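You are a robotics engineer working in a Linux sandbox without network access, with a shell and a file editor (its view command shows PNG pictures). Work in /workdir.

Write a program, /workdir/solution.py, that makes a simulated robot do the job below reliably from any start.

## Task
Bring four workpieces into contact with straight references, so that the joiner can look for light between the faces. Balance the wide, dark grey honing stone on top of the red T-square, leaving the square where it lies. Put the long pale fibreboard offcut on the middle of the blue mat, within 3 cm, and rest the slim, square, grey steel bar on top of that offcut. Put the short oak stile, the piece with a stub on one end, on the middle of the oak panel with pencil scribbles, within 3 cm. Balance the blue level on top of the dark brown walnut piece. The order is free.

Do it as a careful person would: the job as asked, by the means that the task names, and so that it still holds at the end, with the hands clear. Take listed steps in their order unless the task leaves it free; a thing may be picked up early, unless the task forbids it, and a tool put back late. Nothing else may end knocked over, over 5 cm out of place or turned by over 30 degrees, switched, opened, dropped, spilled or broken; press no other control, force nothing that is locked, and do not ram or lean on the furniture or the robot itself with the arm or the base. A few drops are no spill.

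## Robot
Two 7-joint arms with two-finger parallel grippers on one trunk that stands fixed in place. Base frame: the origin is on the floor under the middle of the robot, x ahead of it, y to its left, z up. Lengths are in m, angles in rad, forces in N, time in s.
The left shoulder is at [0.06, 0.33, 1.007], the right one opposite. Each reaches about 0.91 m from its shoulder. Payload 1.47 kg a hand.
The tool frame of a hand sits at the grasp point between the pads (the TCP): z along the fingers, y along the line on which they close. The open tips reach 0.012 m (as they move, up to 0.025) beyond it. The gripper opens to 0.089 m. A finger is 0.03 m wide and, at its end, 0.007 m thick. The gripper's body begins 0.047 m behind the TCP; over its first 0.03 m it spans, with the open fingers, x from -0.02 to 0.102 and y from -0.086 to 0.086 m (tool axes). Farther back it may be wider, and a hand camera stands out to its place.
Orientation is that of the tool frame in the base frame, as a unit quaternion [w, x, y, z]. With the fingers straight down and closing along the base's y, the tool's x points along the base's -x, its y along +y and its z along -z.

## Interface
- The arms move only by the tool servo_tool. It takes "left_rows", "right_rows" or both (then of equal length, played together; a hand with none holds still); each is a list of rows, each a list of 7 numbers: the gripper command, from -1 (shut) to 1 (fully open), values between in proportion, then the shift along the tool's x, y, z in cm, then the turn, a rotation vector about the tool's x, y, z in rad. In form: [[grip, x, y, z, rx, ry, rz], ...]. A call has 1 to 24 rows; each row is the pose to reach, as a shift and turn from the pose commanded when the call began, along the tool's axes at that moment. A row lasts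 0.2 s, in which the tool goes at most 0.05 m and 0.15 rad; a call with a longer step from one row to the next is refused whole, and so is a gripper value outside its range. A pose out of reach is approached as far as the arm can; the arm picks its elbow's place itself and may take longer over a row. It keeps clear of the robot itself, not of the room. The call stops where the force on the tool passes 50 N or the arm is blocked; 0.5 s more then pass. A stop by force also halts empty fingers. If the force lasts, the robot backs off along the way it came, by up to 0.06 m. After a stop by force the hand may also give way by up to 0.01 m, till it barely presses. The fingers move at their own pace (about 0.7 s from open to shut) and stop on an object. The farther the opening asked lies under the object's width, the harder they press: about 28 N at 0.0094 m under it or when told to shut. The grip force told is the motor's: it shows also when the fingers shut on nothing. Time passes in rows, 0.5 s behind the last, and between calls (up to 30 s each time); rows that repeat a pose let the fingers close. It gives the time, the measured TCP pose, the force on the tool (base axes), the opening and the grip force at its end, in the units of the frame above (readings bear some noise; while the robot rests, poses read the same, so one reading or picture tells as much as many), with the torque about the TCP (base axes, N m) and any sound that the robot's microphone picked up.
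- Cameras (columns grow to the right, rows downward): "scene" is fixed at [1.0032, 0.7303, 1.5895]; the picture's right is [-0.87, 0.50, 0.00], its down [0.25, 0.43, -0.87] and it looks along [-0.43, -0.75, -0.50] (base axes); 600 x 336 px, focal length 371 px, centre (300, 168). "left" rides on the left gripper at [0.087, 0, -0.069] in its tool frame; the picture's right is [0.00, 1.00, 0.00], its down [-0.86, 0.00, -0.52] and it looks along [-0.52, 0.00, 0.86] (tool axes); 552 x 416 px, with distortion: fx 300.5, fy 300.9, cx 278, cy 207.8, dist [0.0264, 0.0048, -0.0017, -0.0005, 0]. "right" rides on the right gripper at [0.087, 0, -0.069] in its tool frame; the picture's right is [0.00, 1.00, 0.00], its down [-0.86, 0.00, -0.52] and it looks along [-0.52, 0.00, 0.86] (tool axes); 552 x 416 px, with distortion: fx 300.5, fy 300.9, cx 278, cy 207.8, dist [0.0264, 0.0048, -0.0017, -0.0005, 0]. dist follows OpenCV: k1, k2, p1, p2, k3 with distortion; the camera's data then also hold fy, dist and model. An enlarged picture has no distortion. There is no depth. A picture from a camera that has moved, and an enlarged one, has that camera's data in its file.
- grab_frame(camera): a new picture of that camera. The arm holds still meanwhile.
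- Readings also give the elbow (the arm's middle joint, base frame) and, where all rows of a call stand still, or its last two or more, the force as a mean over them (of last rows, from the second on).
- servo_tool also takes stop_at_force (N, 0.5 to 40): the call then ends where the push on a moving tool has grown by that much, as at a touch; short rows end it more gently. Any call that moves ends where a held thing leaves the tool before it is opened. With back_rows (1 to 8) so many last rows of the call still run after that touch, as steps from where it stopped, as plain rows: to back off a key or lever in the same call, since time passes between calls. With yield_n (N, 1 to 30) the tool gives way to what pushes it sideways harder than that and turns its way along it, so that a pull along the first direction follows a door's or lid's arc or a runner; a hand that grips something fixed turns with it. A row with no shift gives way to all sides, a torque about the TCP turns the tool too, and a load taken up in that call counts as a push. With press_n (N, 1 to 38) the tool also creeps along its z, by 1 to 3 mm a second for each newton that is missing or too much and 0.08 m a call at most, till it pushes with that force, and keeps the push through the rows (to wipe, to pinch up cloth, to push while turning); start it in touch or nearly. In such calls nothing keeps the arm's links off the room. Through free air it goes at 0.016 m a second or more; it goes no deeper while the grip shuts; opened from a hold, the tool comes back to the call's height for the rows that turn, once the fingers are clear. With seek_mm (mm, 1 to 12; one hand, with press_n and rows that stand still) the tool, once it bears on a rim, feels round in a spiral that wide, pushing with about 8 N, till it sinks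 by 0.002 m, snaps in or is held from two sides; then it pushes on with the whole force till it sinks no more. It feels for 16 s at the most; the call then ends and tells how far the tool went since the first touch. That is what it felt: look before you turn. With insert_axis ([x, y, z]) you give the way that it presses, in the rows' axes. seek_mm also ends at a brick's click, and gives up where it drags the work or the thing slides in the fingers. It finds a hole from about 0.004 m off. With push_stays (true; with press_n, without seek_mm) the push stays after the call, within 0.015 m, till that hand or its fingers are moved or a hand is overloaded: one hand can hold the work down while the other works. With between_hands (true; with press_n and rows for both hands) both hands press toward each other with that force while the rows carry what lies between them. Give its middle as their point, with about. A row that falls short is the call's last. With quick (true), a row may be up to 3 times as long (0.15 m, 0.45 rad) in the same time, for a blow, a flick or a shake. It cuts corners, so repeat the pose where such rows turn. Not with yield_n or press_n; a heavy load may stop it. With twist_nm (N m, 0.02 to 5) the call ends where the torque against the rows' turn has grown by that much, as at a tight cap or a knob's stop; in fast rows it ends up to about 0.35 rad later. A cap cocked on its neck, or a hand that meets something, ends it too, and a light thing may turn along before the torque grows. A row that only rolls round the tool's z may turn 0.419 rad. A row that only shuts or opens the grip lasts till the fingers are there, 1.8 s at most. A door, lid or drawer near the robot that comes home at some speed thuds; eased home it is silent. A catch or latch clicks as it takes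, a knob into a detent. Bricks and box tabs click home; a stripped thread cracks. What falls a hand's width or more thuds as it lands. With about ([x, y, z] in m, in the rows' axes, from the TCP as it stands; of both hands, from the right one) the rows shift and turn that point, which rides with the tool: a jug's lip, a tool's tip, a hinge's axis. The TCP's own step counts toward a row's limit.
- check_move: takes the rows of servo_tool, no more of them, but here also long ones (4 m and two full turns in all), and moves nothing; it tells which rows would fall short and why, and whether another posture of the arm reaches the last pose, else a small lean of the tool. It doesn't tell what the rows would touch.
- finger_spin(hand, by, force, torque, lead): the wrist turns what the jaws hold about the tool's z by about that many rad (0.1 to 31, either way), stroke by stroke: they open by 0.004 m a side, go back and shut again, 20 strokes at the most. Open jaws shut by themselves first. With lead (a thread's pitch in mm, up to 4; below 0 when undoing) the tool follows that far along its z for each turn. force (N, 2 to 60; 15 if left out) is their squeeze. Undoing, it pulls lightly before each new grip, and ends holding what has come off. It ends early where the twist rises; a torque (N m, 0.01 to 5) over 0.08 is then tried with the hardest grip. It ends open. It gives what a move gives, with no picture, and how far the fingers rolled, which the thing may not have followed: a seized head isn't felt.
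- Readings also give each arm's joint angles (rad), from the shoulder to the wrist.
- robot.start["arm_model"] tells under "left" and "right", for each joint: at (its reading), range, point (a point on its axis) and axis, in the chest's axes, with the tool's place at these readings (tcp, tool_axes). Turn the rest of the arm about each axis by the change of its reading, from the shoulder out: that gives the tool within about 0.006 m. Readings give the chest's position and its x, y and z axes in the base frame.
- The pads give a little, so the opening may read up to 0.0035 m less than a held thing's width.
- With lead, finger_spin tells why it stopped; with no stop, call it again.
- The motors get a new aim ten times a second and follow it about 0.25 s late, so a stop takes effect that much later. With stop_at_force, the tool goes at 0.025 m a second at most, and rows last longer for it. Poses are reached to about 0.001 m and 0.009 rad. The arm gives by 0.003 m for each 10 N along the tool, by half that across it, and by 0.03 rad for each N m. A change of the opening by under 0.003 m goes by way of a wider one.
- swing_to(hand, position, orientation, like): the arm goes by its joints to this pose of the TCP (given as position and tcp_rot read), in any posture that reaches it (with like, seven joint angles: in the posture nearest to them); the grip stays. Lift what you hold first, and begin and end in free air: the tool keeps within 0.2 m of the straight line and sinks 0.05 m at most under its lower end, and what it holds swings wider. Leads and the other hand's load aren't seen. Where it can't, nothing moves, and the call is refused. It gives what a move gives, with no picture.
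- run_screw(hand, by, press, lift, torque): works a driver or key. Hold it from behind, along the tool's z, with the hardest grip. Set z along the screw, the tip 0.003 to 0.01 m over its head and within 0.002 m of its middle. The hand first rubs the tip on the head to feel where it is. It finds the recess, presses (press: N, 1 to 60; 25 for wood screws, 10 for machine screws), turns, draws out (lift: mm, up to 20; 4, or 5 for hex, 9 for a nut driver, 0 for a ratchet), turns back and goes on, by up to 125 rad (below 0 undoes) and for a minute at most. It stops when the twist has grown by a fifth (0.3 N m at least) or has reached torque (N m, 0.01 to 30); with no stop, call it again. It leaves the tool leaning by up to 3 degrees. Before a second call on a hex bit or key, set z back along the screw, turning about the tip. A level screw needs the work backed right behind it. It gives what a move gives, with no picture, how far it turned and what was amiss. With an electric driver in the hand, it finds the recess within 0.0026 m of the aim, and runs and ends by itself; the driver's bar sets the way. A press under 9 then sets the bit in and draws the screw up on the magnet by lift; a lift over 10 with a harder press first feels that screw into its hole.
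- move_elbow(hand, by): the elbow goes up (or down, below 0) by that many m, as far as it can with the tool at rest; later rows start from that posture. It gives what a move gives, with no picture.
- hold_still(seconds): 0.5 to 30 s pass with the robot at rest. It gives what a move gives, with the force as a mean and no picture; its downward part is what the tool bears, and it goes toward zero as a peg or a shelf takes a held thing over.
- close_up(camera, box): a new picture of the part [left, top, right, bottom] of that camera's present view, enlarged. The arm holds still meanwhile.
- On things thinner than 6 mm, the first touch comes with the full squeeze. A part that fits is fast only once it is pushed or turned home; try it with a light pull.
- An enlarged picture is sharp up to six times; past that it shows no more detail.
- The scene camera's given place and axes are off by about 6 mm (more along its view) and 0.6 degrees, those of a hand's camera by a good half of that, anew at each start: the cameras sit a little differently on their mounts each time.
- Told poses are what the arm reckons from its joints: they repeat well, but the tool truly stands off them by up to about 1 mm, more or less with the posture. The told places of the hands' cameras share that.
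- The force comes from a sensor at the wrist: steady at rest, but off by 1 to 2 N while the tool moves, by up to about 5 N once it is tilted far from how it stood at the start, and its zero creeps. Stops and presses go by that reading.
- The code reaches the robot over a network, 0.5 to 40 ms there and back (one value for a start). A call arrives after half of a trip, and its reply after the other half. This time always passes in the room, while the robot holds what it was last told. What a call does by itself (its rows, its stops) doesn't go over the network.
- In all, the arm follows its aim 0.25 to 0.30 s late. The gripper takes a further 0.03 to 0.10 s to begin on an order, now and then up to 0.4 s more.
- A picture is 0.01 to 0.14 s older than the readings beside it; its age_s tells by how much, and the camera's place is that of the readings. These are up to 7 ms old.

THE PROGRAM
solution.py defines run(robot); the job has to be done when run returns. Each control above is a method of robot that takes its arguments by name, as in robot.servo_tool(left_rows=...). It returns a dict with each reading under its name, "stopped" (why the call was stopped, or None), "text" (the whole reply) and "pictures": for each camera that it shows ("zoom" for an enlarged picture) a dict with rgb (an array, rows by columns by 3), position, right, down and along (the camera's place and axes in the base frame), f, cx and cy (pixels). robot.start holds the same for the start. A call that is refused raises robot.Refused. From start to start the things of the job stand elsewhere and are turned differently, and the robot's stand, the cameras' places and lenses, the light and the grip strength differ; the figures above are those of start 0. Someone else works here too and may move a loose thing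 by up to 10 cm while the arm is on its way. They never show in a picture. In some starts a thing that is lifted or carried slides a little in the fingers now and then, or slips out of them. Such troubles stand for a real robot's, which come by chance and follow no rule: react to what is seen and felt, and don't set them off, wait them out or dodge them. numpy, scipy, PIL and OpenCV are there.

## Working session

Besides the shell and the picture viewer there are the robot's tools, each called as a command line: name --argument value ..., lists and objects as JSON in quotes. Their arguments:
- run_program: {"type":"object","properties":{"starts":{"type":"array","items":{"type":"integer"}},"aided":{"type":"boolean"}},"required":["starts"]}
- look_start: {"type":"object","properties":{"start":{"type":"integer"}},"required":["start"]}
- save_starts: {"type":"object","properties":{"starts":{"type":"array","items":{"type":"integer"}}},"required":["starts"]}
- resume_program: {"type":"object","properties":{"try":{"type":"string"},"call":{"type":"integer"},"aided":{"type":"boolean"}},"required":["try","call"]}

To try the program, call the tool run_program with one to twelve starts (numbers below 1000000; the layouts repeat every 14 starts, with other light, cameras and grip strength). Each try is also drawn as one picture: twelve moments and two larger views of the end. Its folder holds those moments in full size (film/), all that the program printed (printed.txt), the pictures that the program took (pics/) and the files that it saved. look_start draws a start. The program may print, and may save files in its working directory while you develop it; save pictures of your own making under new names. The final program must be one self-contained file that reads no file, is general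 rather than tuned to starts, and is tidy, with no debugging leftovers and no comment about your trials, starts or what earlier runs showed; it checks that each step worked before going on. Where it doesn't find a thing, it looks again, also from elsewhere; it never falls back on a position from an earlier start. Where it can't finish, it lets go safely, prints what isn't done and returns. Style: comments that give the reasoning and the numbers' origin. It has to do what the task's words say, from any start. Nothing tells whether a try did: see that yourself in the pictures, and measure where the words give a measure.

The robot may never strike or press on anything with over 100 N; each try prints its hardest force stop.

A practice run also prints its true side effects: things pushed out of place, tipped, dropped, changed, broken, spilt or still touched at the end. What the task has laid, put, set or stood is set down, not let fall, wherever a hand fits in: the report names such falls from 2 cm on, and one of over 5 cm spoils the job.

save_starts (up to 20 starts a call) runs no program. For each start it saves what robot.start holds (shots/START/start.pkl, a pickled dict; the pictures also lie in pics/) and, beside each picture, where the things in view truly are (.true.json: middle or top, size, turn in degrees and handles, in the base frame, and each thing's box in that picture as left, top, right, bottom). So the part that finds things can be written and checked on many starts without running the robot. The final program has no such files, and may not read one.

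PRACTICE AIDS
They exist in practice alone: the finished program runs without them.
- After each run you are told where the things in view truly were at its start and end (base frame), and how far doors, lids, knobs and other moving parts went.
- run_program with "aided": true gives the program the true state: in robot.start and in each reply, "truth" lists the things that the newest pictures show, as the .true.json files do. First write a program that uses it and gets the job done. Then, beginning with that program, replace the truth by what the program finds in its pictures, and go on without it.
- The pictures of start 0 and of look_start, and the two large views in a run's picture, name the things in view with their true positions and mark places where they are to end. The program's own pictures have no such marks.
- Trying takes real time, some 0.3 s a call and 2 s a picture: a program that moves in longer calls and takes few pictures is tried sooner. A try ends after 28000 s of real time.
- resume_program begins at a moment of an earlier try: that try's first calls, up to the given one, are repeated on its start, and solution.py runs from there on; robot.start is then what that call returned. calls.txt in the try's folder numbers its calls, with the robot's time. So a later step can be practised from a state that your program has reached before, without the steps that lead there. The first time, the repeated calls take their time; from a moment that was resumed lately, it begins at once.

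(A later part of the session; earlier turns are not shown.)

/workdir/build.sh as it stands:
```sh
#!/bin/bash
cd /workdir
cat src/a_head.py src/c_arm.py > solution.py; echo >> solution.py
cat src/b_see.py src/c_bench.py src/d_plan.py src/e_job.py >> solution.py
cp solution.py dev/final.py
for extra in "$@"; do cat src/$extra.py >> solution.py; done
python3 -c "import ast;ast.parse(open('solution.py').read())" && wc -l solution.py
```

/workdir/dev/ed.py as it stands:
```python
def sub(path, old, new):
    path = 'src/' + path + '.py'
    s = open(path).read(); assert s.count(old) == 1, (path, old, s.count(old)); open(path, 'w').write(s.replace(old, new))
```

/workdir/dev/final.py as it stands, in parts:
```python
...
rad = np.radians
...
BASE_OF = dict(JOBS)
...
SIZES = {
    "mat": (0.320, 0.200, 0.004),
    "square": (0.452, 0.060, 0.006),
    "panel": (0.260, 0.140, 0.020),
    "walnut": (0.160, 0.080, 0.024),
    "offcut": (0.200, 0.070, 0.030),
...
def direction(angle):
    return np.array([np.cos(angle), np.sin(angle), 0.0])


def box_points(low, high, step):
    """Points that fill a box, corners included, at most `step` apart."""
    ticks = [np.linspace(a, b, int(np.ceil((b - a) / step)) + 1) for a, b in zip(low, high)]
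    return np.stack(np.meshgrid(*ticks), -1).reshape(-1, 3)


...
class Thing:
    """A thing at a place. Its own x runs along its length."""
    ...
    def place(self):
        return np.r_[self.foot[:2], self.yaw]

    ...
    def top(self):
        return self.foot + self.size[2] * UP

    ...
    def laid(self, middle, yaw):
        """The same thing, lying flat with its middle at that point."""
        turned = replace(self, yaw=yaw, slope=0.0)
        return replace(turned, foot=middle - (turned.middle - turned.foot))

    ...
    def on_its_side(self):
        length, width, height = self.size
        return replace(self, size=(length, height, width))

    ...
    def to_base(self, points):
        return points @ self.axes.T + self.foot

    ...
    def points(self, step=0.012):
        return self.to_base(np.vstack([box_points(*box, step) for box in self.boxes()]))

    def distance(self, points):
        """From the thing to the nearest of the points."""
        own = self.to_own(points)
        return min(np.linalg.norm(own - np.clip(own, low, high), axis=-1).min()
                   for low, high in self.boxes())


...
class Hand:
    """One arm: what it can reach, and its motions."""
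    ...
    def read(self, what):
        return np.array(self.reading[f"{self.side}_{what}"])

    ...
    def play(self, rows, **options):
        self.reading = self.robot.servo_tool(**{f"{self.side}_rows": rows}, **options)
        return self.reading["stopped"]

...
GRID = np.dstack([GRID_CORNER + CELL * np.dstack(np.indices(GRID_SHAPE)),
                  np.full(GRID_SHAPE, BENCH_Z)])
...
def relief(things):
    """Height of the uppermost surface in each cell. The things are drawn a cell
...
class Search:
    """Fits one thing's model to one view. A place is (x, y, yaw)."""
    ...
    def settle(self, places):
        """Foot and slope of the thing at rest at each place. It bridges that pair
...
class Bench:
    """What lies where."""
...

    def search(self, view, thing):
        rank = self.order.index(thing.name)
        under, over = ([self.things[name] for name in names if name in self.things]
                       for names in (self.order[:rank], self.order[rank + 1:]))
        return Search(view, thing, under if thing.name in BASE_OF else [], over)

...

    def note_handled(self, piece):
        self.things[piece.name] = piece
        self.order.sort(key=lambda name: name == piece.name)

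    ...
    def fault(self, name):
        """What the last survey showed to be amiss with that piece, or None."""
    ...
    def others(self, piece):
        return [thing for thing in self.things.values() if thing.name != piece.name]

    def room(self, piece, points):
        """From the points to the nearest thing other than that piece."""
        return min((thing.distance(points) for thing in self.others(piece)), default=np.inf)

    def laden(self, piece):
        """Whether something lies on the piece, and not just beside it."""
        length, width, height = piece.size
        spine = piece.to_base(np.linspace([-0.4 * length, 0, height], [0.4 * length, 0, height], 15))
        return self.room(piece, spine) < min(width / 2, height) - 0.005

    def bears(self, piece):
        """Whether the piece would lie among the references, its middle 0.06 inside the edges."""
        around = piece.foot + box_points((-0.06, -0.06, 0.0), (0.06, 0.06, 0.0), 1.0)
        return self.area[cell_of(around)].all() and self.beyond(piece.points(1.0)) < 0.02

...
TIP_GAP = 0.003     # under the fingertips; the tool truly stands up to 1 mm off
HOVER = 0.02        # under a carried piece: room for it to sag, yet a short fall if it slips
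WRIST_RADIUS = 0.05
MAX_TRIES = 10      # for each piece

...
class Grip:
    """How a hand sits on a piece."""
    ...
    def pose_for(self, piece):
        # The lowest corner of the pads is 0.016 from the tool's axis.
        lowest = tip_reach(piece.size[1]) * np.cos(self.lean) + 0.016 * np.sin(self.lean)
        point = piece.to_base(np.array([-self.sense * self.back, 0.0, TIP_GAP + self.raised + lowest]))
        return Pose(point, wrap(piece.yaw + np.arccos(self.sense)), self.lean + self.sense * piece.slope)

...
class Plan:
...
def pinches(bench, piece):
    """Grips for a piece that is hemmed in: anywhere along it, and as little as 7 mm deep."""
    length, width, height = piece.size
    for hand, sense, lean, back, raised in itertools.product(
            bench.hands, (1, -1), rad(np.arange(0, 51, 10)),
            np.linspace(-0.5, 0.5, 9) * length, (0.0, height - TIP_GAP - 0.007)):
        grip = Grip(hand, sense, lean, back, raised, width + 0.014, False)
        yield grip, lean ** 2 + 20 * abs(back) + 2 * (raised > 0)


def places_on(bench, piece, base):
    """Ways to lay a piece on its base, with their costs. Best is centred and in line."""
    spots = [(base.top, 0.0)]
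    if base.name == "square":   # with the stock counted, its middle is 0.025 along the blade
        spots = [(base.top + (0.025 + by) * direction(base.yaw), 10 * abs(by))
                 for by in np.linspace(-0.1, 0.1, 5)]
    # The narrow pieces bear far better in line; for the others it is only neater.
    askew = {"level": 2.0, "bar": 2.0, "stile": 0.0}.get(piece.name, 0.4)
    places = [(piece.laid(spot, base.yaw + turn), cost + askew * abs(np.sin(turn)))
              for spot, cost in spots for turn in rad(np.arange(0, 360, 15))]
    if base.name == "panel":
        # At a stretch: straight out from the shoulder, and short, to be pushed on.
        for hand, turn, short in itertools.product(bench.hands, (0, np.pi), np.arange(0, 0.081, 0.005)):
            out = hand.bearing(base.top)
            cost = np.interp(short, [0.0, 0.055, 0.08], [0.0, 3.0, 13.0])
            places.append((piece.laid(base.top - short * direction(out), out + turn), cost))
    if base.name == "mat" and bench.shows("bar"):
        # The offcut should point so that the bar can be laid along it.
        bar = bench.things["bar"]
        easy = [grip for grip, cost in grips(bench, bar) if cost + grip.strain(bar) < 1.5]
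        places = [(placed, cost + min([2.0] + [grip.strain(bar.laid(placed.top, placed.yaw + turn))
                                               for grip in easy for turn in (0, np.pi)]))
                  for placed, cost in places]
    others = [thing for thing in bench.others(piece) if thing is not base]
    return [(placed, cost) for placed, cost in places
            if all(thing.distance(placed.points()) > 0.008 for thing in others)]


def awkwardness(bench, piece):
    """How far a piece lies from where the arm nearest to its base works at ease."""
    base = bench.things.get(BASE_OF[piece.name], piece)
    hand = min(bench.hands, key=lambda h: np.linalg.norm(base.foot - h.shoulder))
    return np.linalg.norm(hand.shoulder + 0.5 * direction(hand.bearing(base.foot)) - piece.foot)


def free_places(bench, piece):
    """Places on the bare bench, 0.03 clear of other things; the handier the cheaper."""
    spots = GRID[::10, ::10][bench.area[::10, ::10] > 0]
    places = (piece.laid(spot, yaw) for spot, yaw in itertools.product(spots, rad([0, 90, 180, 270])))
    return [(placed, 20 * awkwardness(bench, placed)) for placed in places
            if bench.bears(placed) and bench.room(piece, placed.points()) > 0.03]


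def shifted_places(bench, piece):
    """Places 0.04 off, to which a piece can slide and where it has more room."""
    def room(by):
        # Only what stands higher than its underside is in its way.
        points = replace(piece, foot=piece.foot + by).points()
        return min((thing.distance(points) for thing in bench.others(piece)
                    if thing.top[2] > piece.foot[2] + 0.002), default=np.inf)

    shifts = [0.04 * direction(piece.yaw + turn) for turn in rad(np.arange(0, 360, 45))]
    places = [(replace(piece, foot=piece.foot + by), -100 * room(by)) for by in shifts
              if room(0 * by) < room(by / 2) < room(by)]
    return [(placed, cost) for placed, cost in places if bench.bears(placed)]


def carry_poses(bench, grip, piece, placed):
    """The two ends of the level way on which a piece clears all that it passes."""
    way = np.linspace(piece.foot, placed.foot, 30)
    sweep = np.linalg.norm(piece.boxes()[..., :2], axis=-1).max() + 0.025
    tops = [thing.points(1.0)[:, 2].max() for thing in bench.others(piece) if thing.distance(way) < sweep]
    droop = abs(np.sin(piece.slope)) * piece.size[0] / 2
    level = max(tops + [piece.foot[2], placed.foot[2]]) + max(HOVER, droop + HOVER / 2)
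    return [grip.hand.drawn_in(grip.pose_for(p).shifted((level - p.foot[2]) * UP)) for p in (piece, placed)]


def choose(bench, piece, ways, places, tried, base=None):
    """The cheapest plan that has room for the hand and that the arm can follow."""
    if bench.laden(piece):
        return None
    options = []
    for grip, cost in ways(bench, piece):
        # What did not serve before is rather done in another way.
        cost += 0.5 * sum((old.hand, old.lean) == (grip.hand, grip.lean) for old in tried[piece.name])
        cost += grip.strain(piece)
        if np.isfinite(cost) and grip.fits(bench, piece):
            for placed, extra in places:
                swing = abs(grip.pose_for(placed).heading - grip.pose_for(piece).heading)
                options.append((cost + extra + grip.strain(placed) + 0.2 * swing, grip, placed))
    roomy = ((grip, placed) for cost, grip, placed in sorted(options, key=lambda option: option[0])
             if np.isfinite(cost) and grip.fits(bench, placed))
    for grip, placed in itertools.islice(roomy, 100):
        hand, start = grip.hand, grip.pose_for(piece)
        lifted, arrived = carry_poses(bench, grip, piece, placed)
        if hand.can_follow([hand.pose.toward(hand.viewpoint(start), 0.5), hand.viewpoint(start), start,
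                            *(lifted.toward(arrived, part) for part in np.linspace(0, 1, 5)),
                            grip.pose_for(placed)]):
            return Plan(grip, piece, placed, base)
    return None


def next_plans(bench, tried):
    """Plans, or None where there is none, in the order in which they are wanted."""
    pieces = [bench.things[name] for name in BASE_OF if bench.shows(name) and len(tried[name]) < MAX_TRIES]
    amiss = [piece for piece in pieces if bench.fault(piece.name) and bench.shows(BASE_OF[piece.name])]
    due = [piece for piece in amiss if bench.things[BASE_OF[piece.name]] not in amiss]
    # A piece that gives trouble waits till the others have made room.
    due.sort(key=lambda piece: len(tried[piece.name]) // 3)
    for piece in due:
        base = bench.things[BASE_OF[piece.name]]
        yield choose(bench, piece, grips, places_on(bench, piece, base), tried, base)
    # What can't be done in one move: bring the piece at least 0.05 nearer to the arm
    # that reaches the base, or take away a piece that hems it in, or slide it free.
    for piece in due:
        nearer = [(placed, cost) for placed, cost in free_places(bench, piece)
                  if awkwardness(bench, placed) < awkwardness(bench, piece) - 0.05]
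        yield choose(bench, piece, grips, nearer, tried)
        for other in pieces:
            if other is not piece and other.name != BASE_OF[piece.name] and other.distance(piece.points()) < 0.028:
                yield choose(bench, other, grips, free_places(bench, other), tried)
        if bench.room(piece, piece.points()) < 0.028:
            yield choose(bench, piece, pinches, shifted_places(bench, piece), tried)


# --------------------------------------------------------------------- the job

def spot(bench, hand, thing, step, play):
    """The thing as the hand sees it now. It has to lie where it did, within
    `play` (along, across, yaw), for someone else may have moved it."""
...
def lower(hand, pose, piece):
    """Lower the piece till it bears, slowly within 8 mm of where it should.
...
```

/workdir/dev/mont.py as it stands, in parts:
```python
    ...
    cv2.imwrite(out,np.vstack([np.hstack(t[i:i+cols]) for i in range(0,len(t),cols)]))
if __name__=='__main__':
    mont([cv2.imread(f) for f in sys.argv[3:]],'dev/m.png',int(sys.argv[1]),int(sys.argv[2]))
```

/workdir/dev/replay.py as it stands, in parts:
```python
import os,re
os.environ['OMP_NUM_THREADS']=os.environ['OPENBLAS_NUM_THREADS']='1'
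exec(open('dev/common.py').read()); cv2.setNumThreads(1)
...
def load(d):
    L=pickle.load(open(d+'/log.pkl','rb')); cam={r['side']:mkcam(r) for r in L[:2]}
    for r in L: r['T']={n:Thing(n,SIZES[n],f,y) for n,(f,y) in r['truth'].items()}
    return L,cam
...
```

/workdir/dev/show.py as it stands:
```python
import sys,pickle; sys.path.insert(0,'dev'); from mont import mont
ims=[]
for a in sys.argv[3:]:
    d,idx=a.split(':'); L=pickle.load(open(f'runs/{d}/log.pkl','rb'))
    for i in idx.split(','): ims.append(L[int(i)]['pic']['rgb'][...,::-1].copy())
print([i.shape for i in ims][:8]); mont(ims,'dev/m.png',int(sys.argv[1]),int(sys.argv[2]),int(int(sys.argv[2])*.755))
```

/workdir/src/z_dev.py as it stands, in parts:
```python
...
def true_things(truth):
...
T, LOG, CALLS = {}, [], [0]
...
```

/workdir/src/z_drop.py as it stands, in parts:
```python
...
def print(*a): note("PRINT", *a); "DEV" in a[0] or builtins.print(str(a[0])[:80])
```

```bash
cd /workdir && cat dev/common.py; python3 - <<'E'
import pickle
for s in (33,38,43,44):
    L=pickle.load(open(f'runs/010_start{s}/log.pkl','rb'))
    print(s,len(L),[(i,r['side'][0],'dist' in r['pic']) for i,r in enumerate(L)][-5:])
E
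for s in 33 43 44; do echo == $s; grep find runs/010_start$s/out.txt | tail -9 | cut -c1-150; done
```

```text
import sys,pickle,glob,collections,time,types
sys.path.insert(0,'dev'); from mont import mont
exec(open('src/a_head.py').read()); exec(open('src/b_truth.py').read().split('import builtins')[0]); exec(open('src/c_arm.py').read()); exec(open('src/b_see.py').read())
np.set_printoptions(precision=2)
class FH(Hand):
    def __init__(s,r):
        s.side=r['side']; s.reading={s.side+'_position':r['point'],s.side+'_tcp_rot':np.roll(Rotation.from_matrix(r['axes']).as_quat(),1),s.side+'_grip_width':r['width']}
        s.robot=types.SimpleNamespace(grab_frame=lambda camera:{'pictures':{camera:r['pic']}})
def mkcam(r): return Camera(FH(r))
def mkview(r,cam):
    cam.hand=FH(r); v=View(r['pic'],cam); v.rgb=r['pic']['rgb']; return v
def draw(im,v,t,col):
    for lo,hi in t.boxes():
        c=box_points(lo,hi,1); P=v.project(t.to_base(c))
        for i in range(8):
            for j in range(i):
                if (c[i]!=c[j]).sum()==1 and np.abs(P[[i,j]]).max()<5000: cv2.line(im,tuple(np.int32(P[i]*16).tolist()),tuple(np.int32(P[j]*16).tolist()),col,1,cv2.LINE_AA,4)
def err(a,b):
    return np.linalg.norm((a.foot-b.foot)[:2])*1000, abs(np.degrees(wrap(a.yaw-b.yaw,2*np.pi if a.name in('stile','square') else np.pi)))
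33 59 [(54, 'l', True), (55, 'l', True), (56, 'l', True), (57, 'r', True), (58, 'r', False)]
38 55 [(50, 'l', True), (51, 'l', True), (52, 'l', True), (53, 'r', True), (54, 'r', False)]
43 39 [(34, 'l', True), (35, 'l', True), (36, 'l', True), (37, 'r', True), (38, 'r', False)]
44 46 [(41, 'l', True), (42, 'l', True), (43, 'l', True), (44, 'r', True), (45, 'r', False)]
== 33
  find mat v56 l [0.788 0.402 1.571] sc 0.59 col 0.66 edge 0.81 seen 0.84 slope 0.00 w 0.200 err [-2. -2.  0.] 0.0
  find square v57 r [ 0.774 -0.077  1.576] sc 0.68 col 0.83 edge 0.83 seen 0.82 slope 0.00 w 0.060 err [-12.   4.   0.] 0.3
  find panel v57 r [ 0.981 -0.106  2.359] sc 0.67 col 0.94 edge 0.74 seen 0.88 slope 0.00 w 0.140 err [ 2. -9.  0.] 0.2
  find walnut v57 r [ 0.699 -0.358  3.031] sc 0.66 col 0.86 edge 0.75 seen 0.84 slope 0.00 w 0.080 err [-3. -2.  0.] -0.3
  find stile v58 rZ [ 0.968 -0.106  0.222] sc 0.57 col 0.93 edge 0.51 seen 1.00 slope 0.00 w 0.040 err [-5. -5.  0.] -0.3
  find level v57 r [ 0.677 -0.291  2.869] sc 0.78 col 0.86 edge 0.76 seen 1.00 slope 0.00 w 0.022 err [ 4. -7. -6.] -0.6
  find stone v57 r [ 0.782 -0.055  1.047] sc 0.70 col 0.82 edge 0.71 seen 1.00 slope 0.00 w 0.045 err [-5.  2.  0.] -1.0
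  find offcut v56 l [0.778 0.397 0.24 ] sc 0.59 col 0.90 edge 0.68 seen 0.96 slope 0.00 w 0.070 err [8. 0. 0.] -0.2
  find bar v56 l [0.776 0.398 0.25 ] sc 0.72 col 0.84 edge 0.71 seen 1.00 slope 0.00 w 0.024 err [-7. -0.  0.] 0.3
== 43
  find mat v36 l [0.748 0.252 1.577] sc 0.73 col 0.79 edge 0.89 seen 0.87 slope 0.00 w 0.200 err [-2.  8.  0.] 0.4
  find square v37 r [ 0.729 -0.218  1.572] sc 0.85 col 0.89 edge 0.86 seen 0.95 slope 0.00 w 0.060 err [-3. -1.  0.] 0.1
  find panel v37 r [ 0.92  -0.277  1.229] sc 0.67 col 0.90 edge 0.70 seen 0.96 slope 0.00 w 0.140 err [-2. -1.  0.] -0.6
  find walnut v37 r [ 0.564 -0.507  3.081] sc 0.56 col 0.92 edge 0.77 seen 0.82 slope 0.00 w 0.080 err [ 1. -1.  0.] 0.5
  find bar v37 r [ 0.567 -0.171  0.013] sc 0.61 col 0.91 edge 0.70 seen 0.87 slope 0.00 w 0.024 err [ 2. -1.  0.] 0.8
  find stile v38 rZ [ 0.911 -0.278  0.067] sc 0.54 col 0.92 edge 0.49 seen 1.00 slope 0.00 w 0.040 err [ 2. -1.  0.] -0.2
  find level v37 r [ 0.564 -0.506  3.085] sc 0.70 col 0.66 edge 0.81 seen 1.00 slope 0.00 w 0.028 err [-1. -0.  0.] 0.8
  find stone v37 r [ 0.647 -0.122  0.472] sc 0.66 col 0.83 edge 0.66 seen 1.00 slope 0.00 w 0.045 err [-12.   1. -13.] 0.1
  find offcut v36 l [0.753 0.257 2.877] sc 0.79 col 0.85 edge 0.77 seen 1.00 slope 0.00 w 0.070 err [7. 4. 0.] -0.1
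== 44
  find mat v43 l [0.744 0.256 1.577] sc 0.63 col 0.61 edge 0.86 seen 0.88 slope 0.00 w 0.200 err [-6.  4.  0.] 0.3
  find square v44 r [ 0.72  -0.225  1.569] sc 0.64 col 0.77 edge 0.81 seen 0.84 slope 0.00 w 0.060 err [-9.  8.  0.] -0.1
  find panel v44 r [ 0.92  -0.226  0.957] sc 0.62 col 0.83 edge 0.68 seen 0.96 slope 0.00 w 0.140 err [-9. 10.  0.] -1.2
  find walnut v44 r [ 0.707 -0.536  2.906] sc 0.76 col 0.87 edge 0.74 seen 1.00 slope 0.00 w 0.080 err [-10.   2.   0.] -0.5
  find stile v45 rZ [ 0.91  -0.233  0.106] sc 0.52 col 0.93 edge 0.46 seen 1.00 slope 0.00 w 0.040 err [-13.  -2.   0.] -0.9
  find level v44 r [ 0.662 -0.456  2.889] sc 0.79 col 0.83 edge 0.79 seen 1.00 slope 0.00 w 0.022 err [ 1.  1. -3.] -17.5
  find stone v44 r [ 0.711 -0.202  1.289] sc 0.65 col 0.85 edge 0.64 seen 1.00 slope 0.00 w 0.045 err [-5. 11.  0.] -1.2
  find offcut v43 l [0.747 0.259 2.847] sc 0.78 col 0.88 edge 0.75 seen 1.00 slope 0.00 w 0.070 err [2. 4. 0.] 0.1
  find bar v43 l [0.724 0.21  2.827] sc 0.89 col 0.94 edge 0.82 seen 1.00 slope 0.00 w 0.024 err [-0.  4.  0.] 0.0
```

```bash
cd /workdir && python3 dev/show.py 2 640 010_start33:57 010_start43:37 010_start44:44,43
```

```text
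[(416, 552, 3), (416, 552, 3), (416, 552, 3), (416, 552, 3)]
```

View /workdir/dev/m.png

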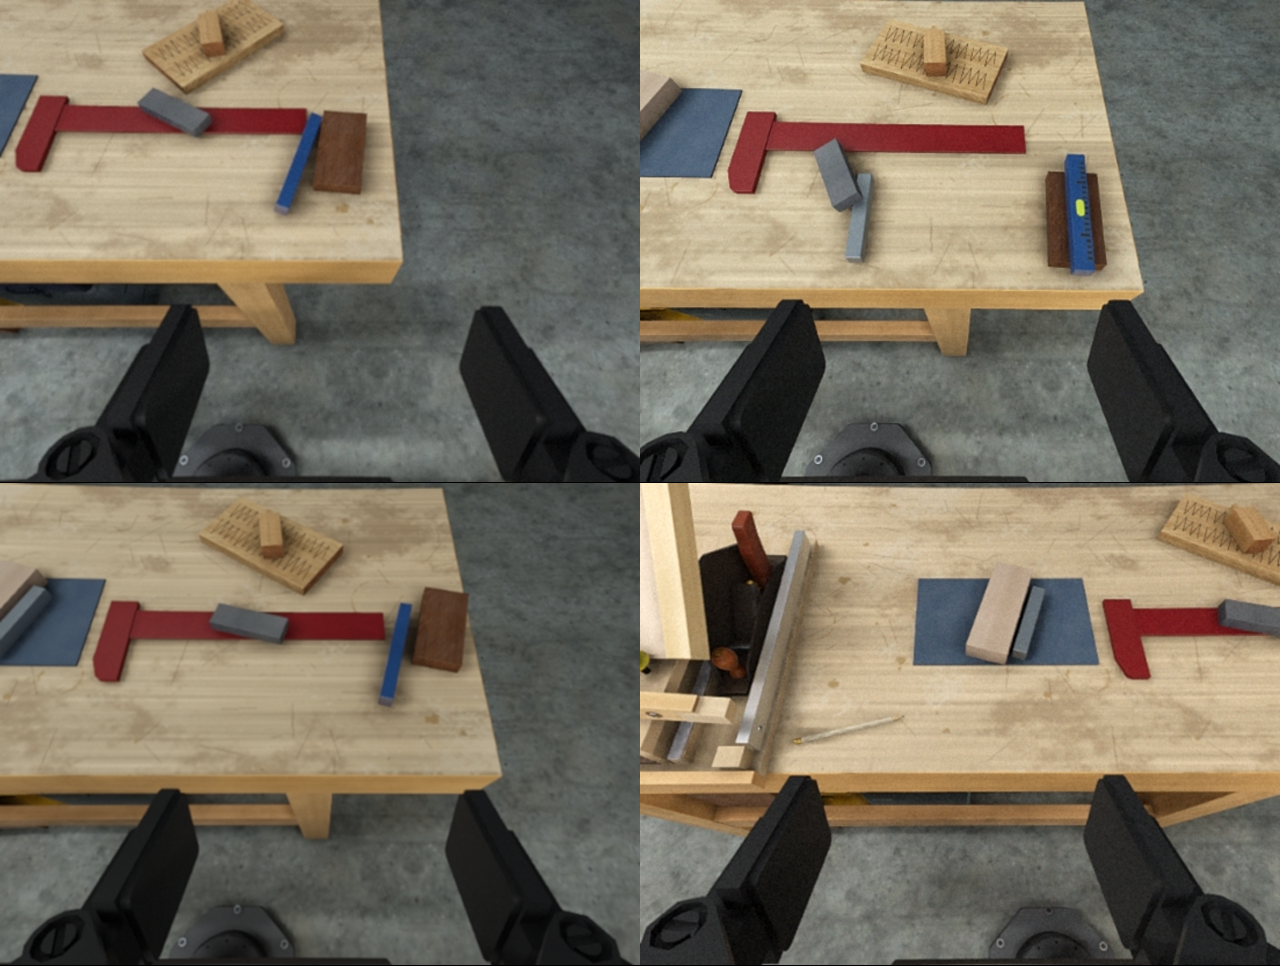

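```bash
cd /workdir && cat src/b_truth.py | head -20; ls shots | tr '\n' ' '; ls shots/1 shots/1/pics; nproc
cat > dev/t_plan.py <<'E'
import os,sys,pickle,json,glob,types,time,collections
os.environ['OMP_NUM_THREADS']=os.environ['OPENBLAS_NUM_THREADS']='1'
exec(open(sys.argv[1]).read()); cv2.setNumThreads(1)
z=open('src/z_dev.py').read(); exec(z[z.index('TRUE ='):z.index('def note')])
from multiprocessing import Pool
Hand.can_follow=lambda s,p:True
def mk(start):
    st=pickle.load(open(f'shots/{start}/start.pkl','rb')); T={}
    for f in glob.glob(f'shots/{start}/pics/*.true.json'):
        j=json.load(open(f)); T.update(true_things(j if isinstance(j,list) else j.get('things')))
    hands=[Hand(types.SimpleNamespace(start=st),s) for s in('left','right')]
    b=Bench.__new__(Bench); b.hands=hands; b.order=list(SIZES); b.things=T; b.sightings=dict(T)
    m=T['mat'].foot; x,y=GRID[...,0]-m[0],GRID[...,1]-m[1]
    b.area=np.uint8((x>-0.29)&(x<0.42)&(y>-0.85)&(y<0.35)); return b
def rest(b,p):
    s=Search.__new__(Search); s.thing=p; s.heights=relief(b.others(p))
    (f,),(sl,)=s.settle(p.place[None]); return replace(p,foot=f,slope=sl)
def land(b,p,rng):
    p=rest(b,p)
    def hit(q):
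        l,w,h=q.size; return b.room(q,q.to_base(box_points((-l/2,-w/2,0.011),(l/2,w/2,h),0.004)))<1e-4
    if not hit(p) or rng.random()<0.15: return p
    if p.name in('bar','level') and rng.random()<0.7: p=p.on_its_side()
    for d in np.arange(0.002,0.06,0.002):
        for s in(1,-1):
            side=s*direction(p.yaw+np.pi/2); q=rest(b,replace(p,foot=p.foot+d*side))
            if q.foot[2]<=p.foot[2]+0.004 and not hit(q): return rest(b,replace(q,foot=q.foot+rng.uniform(0,0.02)*side))
    return p
def one(a):
    start,name,seed=a; rng=np.random.default_rng([start,seed,len(name),ord(name[2])]); b=mk(start)
    if len(b.things)<9: return None
    tried={n:[] for n in BASE_OF}; steps=[]; part=None; t0=time.process_time()
    while True:
        plan=next(filter(None,next_plans(b,tried)),None)
        if plan is None: break
        tried[plan.piece.name].append(plan.grip); p=plan.placed
        steps.append(plan.piece.name+('' if plan.base else '>aside' if plan.grip.lifts else '>slide%.0f'%(100*np.linalg.norm(p.foot-plan.piece.foot))))
        if part is None and p.name==name:
            part=(seed+rng.random())/N; g=plan.grip
            turn=g.pose_for(p).heading-g.pose_for(plan.piece).heading
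            p=land(b,replace(p,foot=plan.piece.foot+part*(p.foot-plan.piece.foot)+rng.normal(0,0.004,3),yaw=plan.piece.yaw+part*turn+rng.normal(0,0.05)),rng); steps[-1]+='!'
        elif not plan.grip.lifts: p=rest(b,p)
        elif p.name=='stile' and plan.base: p=p.laid(plan.base.top,p.yaw)
        b.note_handled(p)
    return a,part,steps,[n for n in BASE_OF if b.fault(n)],{n:(t.size,t.foot,t.yaw,t.slope) for n,t in b.things.items()},time.process_time()-t0
N=int(sys.argv[2])
if __name__=='__main__':
    R=[r for r in Pool().map(one,[(s,n,k) for s in range(14) for n in BASE_OF for k in range(N)],4) if r]
    bad=[r for r in R if r[3]]; print(len(R),'stuck',len(bad),collections.Counter(r[0][1] for r in bad),'max cpu %.0f'%max(r[5] for r in R),'steps',sorted(collections.Counter(len(r[2]) for r in R).items()))
    pickle.dump(R,open('dev/plan.pkl','wb'))
E
cp dev/final.py dev/v011.py; time python3 dev/t_plan.py dev/v011.py 1
```

```text
import pickle
np.set_printoptions(precision=4, suppress=True, linewidth=200)
TRUE = {"honing stone": "stone", "long t-square": "square", "fibreboard offcut": "offcut", "top side of the mat": "mat",
        "steel parallel block": "bar", "tenoned oak stile": "stile", "pencilled oak panel": "panel", "pocket level": "level", "walnut sample block": "walnut"}
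def true_things(truth):
    out = {}
    for t in truth:
        n = TRUE.get(t["name"])
        if not n: continue
        c = np.array(t.get("centre", t.get("top")), float); yaw = rad(t["yaw"]) + {"stone": np.pi/2, "walnut": np.pi/2, "bar": np.pi/2, "level": np.pi/2, "stile": np.pi/2, "square": np.pi}.get(n, 0)
        c[2] -= {"mat": 0.004, "square": 0.004}.get(n, SIZES[n][2] / 2)
        if n == "stile": c -= 0.0125 * direction(yaw)
        if n == "square": c += -0.0255 * direction(yaw) - 0.033 * direction(yaw + np.pi/2)
        out[n] = Thing(n, SIZES[n], c, wrap(yaw))
    return out
import builtins
def print(*a):
    with open("out.txt", "a") as f: builtins.print(*a, file=f)
0 1 10 11 12 13 14 15 16 17 18 19 2 3 4 5 6 7 8 9 shots/1:
pics
start.pkl

shots/1/pics:
000_left.json
000_left.png
000_left.true.json
000_right.json
000_right.png
000_right.true.json
000_scene.json
000_scene.png
000_scene.true.json
2
70 stuck 1 Counter({'bar': 1}) max cpu 8 steps [(5, 5), (6, 64), (7, 1)]
real	2m55.542s
user	5m43.055s
sys	0m0.139s
```

```bash
cd /workdir && python3 - <<'E'
exec(open('dev/ed.py').read())
s=open('dev/t_plan.py').read()
s=s[:s.index('def one(a)')]+'''def play(b,tried,steps,until=None):
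    while until is None or b.fault(until):
        plan=next(filter(None,next_plans(b,tried)),None)
        if plan is None: break
        tried[plan.piece.name].append(plan.grip); p=plan.placed
        steps.append(plan.piece.name+('' if plan.base else '>aside' if plan.grip.lifts else '>slide%.0f'%(100*np.linalg.norm(p.foot-plan.piece.foot))))
        yield plan
        if not plan.grip.lifts: p=rest(b,p)
        elif p.name=='stile' and plan.base: p=p.laid(plan.base.top,p.yaw)
        b.note_handled(p)
def clone(b):
    c=Bench.__new__(Bench); c.__dict__.update(b.__dict__); c.things=dict(b.things); c.order=list(b.order); return c
def dump(b): return [(n,b.things[n].size,b.things[n].foot,b.things[n].yaw,b.things[n].slope) for n in b.order]
def undump(start,d):
    b=mk(start); b.order=[r[0] for r in d]; b.things={r[0]:Thing(*r) for r in d}; return b
def cases(start):
    b=mk(start); out=[]
    for plan in play(b,{n:[] for n in BASE_OF},[]):
        for seed in range(N):
            p,g=plan.placed,plan.grip; rng=np.random.default_rng([start,seed,len(out)]); part=(seed+rng.random())/N
            turn=g.pose_for(p).heading-g.pose_for(plan.piece).heading; c=clone(b)
            c.note_handled(land(c,replace(p,foot=plan.piece.foot+part*(p.foot-plan.piece.foot)+rng.normal(0,0.004,3),yaw=plan.piece.yaw+part*turn+rng.normal(0,0.05)),rng))
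            out.append((start,p.name,round(part,2),dump(c)))
    return out
def one(c):
    b=undump(c[0],c[3]); steps=[]; t0=time.process_time()
    for _ in play(b,{n:[] for n in BASE_OF},steps,c[1]): pass
    return c,steps,bool(b.fault(c[1])),time.process_time()-t0
N=10
if __name__=='__main__' and len(sys.argv)>2:
    if not os.path.exists('dev/cases.pkl'): pickle.dump(sum(Pool().map(cases,range(14)),[]),open('dev/cases.pkl','wb'))
    C=pickle.load(open('dev/cases.pkl','rb'))
    if sys.argv[2]!='all': C=[r[0] for r in pickle.load(open('dev/plan_all.pkl','rb')) if (r[2] if sys.argv[2]=='bad' else r[2] or len(r[1])!=1)]
    R=Pool().map(one,C,2); bad=[r for r in R if r[2]]
    print(len(R),'stuck',len(bad),collections.Counter(r[0][1] for r in bad),'max cpu %.0f'%max(r[3] for r in R),'steps',sorted(collections.Counter(len(r[1]) for r in R).items()))
    pickle.dump(R,open(f'dev/plan_{sys.argv[2]}.pkl','wb'))
'''
open('dev/t_plan.py','w').write(s)
E
timeout 570 python3 dev/t_plan.py dev/v011.py all
```

```text
700 stuck 14 Counter({'level': 7, 'bar': 5, 'stile': 2}) max cpu 46 steps [(0, 68), (1, 599), (2, 9), (3, 9), (4, 1), (5, 11), (11, 1), (14, 2)]
```

```bash
cd /workdir && cp -r src dev/src_v011 && python3 - <<'E'
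exec(open('dev/ed.py').read())
s=open('src/d_plan.py').read()
old=s[s.index('def shifted_places'):s.index('def carry_poses')]
sub('d_plan',old,'''def shifted_places(bench, piece):
    """Places to which a piece can slide and where its middle has more room."""
    length, width, _ = piece.size
    spine = piece.to_base(np.outer(np.linspace(-0.5, 0.5, 15), [length - width, 0, 0]))
    # Only what stands higher than its underside is in its way. It may graze
    # along such a thing, but not run into it.
    least = {thing: min(thing.distance(spine), width / 2 + 0.004) - 0.002
             for thing in bench.others(piece) if thing.top[2] > piece.foot[2] + 0.002}

    def room(by):
        return min([width / 2 + 0.05] + [thing.distance(piece.foot + by) for thing in least])

    places = []
    for far, turn in itertools.product((0.03, 0.06, 0.09, 0.12), rad(np.arange(0, 360, 22.5))):
        by = far * direction(piece.yaw + turn)
        way, placed = np.linspace(spine, spine + by, 13), replace(piece, foot=piece.foot + by)
        if (room(by) > room(0) + 0.01 and bench.bears(placed)
                and all(thing.distance(way) > gap for thing, gap in least.items())):
            places.append((placed, 20 * far - 100 * room(by)))
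    return places


''')
sub('d_plan','''    """Grips for a piece that is hemmed in: anywhere along it, and as little as 7 mm deep."""
    length, width, height = piece.size
    for hand, sense, lean, back, raised in itertools.product(
            bench.hands, (1, -1), rad(np.arange(0, 51, 10)),
            np.linspace(-0.5, 0.5, 9) * length, (0.0, height - TIP_GAP - 0.007)):
        grip = Grip(hand, sense, lean, back, raised, width + 0.014, False)
        yield grip, lean ** 2 + 20 * abs(back) + 2 * (raised > 0)
''','''    """Grips for a piece that is hemmed in: anywhere along it, and if need be
    so shallow that the tips pass over a neighbour that is 6 mm lower."""
    length, width, height = piece.size
    depths = {height - TIP_GAP: 0.0, 0.007: 2.0, 0.0035: 4.0}
    for hand, sense, lean, back, depth in itertools.product(
            bench.hands, (1, -1), rad(np.arange(0, 61, 10)), np.linspace(-0.5, 0.5, 9) * length, depths):
        grip = Grip(hand, sense, lean, back, height - TIP_GAP - depth, width + 0.014, False)
        yield grip, lean ** 2 + 20 * abs(back) + depths[depth]
''')
old=s[s.index("    # What can't be done in one move"):]
sub('d_plan',old,'''    # What can't be done in one move: bring the piece at least 0.05 nearer to the
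    # arm that reaches the base, or take away a piece that is in the way, or slide
    # the two apart. A finger needs 0.028 beside a piece.
    for piece in due:
        nearer = [(placed, cost) for placed, cost in free_places(bench, piece)
                  if awkwardness(bench, placed) < awkwardness(bench, piece) - 0.05]
        yield choose(bench, piece, grips, nearer, tried)
        goal = bench.things[BASE_OF[piece.name]].top
        beside = [other for other in pieces if other is not piece and other.distance(piece.points()) < 0.028]
        at_goal = [other for other in amiss if other is not piece and other.distance(goal) < piece.size[0] / 2]
        for other in beside + at_goal:
            yield choose(bench, other, grips, free_places(bench, other), tried)
        if bench.room(piece, piece.points()) < 0.028:
            for one in [piece] + beside:
                yield choose(bench, one, pinches, shifted_places(bench, one), tried)
''')
sub('c_bench','''        return self.room(piece, spine) < min(width / 2, height) - 0.005
''','''        return any(thing.distance(spine) < min(width / 2, height) - 0.005 for thing in self.layers(piece)[1])
''')
sub('c_bench','''    def search(self, view, thing):
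        rank = self.order.index(thing.name)
        under, over = ([self.things[name] for name in names if name in self.things]
                       for names in (self.order[:rank], self.order[rank + 1:]))
''','''    def layers(self, thing):
        """The things that can lie under it, and those that can lie over it."""
        rank = self.order.index(thing.name)
        return [[self.things[name] for name in names if name in self.things]
                for names in (self.order[:rank], self.order[rank + 1:])]

    def search(self, view, thing):
        under, over = self.layers(thing)
''')
E
./build.sh; timeout 570 python3 dev/t_plan.py dev/final.py hard; python3 - <<'E'
import pickle
for c,steps,bad,t in pickle.load(open('/workdir/dev/plan_hard.pkl','rb')):
    if bad or any('>' in s for s in steps): print(c[:3],'STUCK' if bad else '',' '.join(steps),'%.0f'%t)
E
```

```text
1148 solution.py
101 stuck 0 Counter() max cpu 50 steps [(0, 63), (1, 3), (2, 7), (3, 4), (5, 20), (12, 1), (13, 1), (14, 2)]
(0, 'level', 0.52)  stone offcut bar level>slide6 level 7
(1, 'level', 0.48)  stone offcut bar level>slide3 level 7
(1, 'level', 0.58)  stone offcut bar level>slide3 level 7
(2, 'level', 0.49)  stone offcut bar level>slide6 level 7
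(2, 'bar', 0.41)  bar>slide6 bar 4
(2, 'bar', 0.89)  offcut>slide6 offcut>aside bar>aside offcut bar 12
(3, 'bar', 0.41)  bar>slide6 bar 3
(3, 'bar', 0.76)  offcut>aside offcut bar 4
(4, 'level', 0.33)  stone offcut bar level>slide3 level 6
(4, 'level', 0.54)  stone offcut bar level>slide3 level 6
(4, 'bar', 0.87)  offcut>slide6 offcut>aside bar>aside offcut bar 12
(5, 'level', 0.57)  stone offcut bar level>slide9 level 6
(5, 'level', 0.61)  stone offcut bar level>slide9 level 6
(6, 'stile', 0.2)  level stone offcut stone>aside stone stone>aside stone stone>aside stone stone>aside stone stone>aside stile>slide3 stile 50
(6, 'stile', 0.31)  level stone offcut stone>aside stone stone>aside stone stone>aside stone stone>aside stone stile>slide9 stile 39
(6, 'level', 0.53)  stone offcut bar level>slide9 level 6
(6, 'level', 0.63)  stone offcut bar level>slide12 level 6
(6, 'level', 0.76)  stone offcut bar level>slide12 level 6
(6, 'bar', 0.77)  offcut>aside offcut offcut>aside offcut bar 9
(7, 'stile', 0.27)  level stone offcut stone>aside stone stone>aside stone stone>aside stone stone>aside stone stone>aside stile>slide6 stile 47
(7, 'level', 0.66)  stone offcut bar level>slide6 level 8
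(9, 'level', 0.48)  stone offcut bar level>slide6 level 6
(9, 'level', 0.58)  stone offcut bar level>slide6 level 5
(9, 'bar', 0.41)  bar>aside bar 3
(9, 'bar', 0.84)  offcut>aside offcut bar 5
(10, 'level', 0.65)  stone offcut bar level>slide6 level 7
(11, 'level', 0.55)  stone offcut bar level>slide6 level 7
(12, 'bar', 0.79)  offcut>aside offcut bar 4
(12, 'bar', 0.9)  bar>slide6 bar 4
(13, 'bar', 0.57)  bar>slide12 bar 3
(13, 'bar', 0.85)  offcut>aside offcut offcut>aside offcut offcut>aside offcut offcut>aside offcut offcut>aside offcut bar>slide3 bar 25
```

```bash
cd /workdir && python3 - <<'E'
exec(open('dev/ed.py').read())
s=open('src/d_plan.py').read()
old=s[s.index("    # What can't be done in one move"):]
sub('d_plan',old,'''    # What can't be done in one move: bring the piece at least 0.05 nearer to the arm
    # that reaches the base, or slide it free, or get other pieces out of its way.
    for piece in due:
        nearer = [(placed, cost) for placed, cost in free_places(bench, piece)
                  if awkwardness(bench, placed) < awkwardness(bench, piece) - 0.05]
        yield choose(bench, piece, grips, nearer, tried)
        yield choose(bench, piece, pinches, shifted_places(bench, piece), tried)
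        goal = bench.things[BASE_OF[piece.name]].top
        at_goal = [other for other in amiss
                   if other is not piece and other.distance(goal) < piece.size[0] / 2 + FINGER_ROOM]
        beside = [other for other in pieces
                  if other is not piece and other.distance(piece.points()) < FINGER_ROOM]
        for other in at_goal + beside:
            yield choose(bench, other, grips, free_places(bench, other), tried)
        for other in beside:
            yield choose(bench, other, pinches, shifted_places(bench, other), tried)
''')
sub('d_plan','''WRIST_RADIUS = 0.05
''','''FINGER_ROOM = 0.028     # beside a piece: 7 mm of play, 16 of finger and 5 to spare
WRIST_RADIUS = 0.05
''')
sub('d_plan','''    others = [thing for thing in bench.others(piece) if thing is not base]
    return [(placed, cost) for placed, cost in places
            if all(thing.distance(placed.points()) > 0.008 for thing in others)]
''','''    # It must touch nothing else, nor hem in a piece that has yet to be taken.
    gaps = {thing: FINGER_ROOM if thing.name in BASE_OF and bench.fault(thing.name) else 0.008
            for thing in bench.others(piece) if thing is not base}
    return [(placed, cost) for placed, cost in places
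            if all(thing.distance(placed.points()) > gap for thing, gap in gaps.items())]
''')
sub('d_plan','''    if bench.laden(piece):
''','''    if bench.laden(piece) or not places:
''')
E
sed -i 's/r\[2\] or len(r\[1\])!=1/r[2] or len(r[1])>1/' dev/t_plan.py
./build.sh; timeout 570 python3 dev/t_plan.py dev/final.py hard; python3 - <<'E'
import pickle
for c,steps,bad,t in pickle.load(open('/workdir/dev/plan_hard.pkl','rb')):
    if bad or (any('>' in s for s in steps) and c[1]!='level'): print(c[:3],'STUCK' if bad else '',' '.join(steps),'%.0f'%t)
E
```

```text
1152 solution.py
38 stuck 0 Counter() max cpu 12 steps [(1, 3), (2, 12), (3, 1), (5, 22)]
(2, 'bar', 0.41)  bar>slide6 bar 3
(2, 'bar', 0.89)  offcut>slide6 offcut>aside bar>aside offcut bar 11
(3, 'bar', 0.41)  bar>slide6 bar 3
(3, 'bar', 0.76)  bar>slide6 bar 2
(4, 'bar', 0.87)  offcut>slide6 offcut>aside bar>aside offcut bar 11
(6, 'stile', 0.2)  level stone offcut stile>slide3 stile 12
(6, 'stile', 0.31)  level stone offcut stile>slide6 stile 11
(6, 'bar', 0.77)  bar>slide3 bar 3
(7, 'stile', 0.27)  level stone offcut stile>slide6 stile 10
(9, 'bar', 0.41)  bar>aside bar 3
(9, 'bar', 0.84)  bar>slide3 bar 3
(12, 'bar', 0.79)  bar>slide6 bar 3
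(12, 'bar', 0.9)  bar>slide6 bar 2
(13, 'bar', 0.57)  bar>slide12 bar 3
(13, 'bar', 0.85)  bar>slide3 bar 2
```

```bash
cd /workdir && ./build.sh z_dev z_drop
```

```text
1228 solution.py
```

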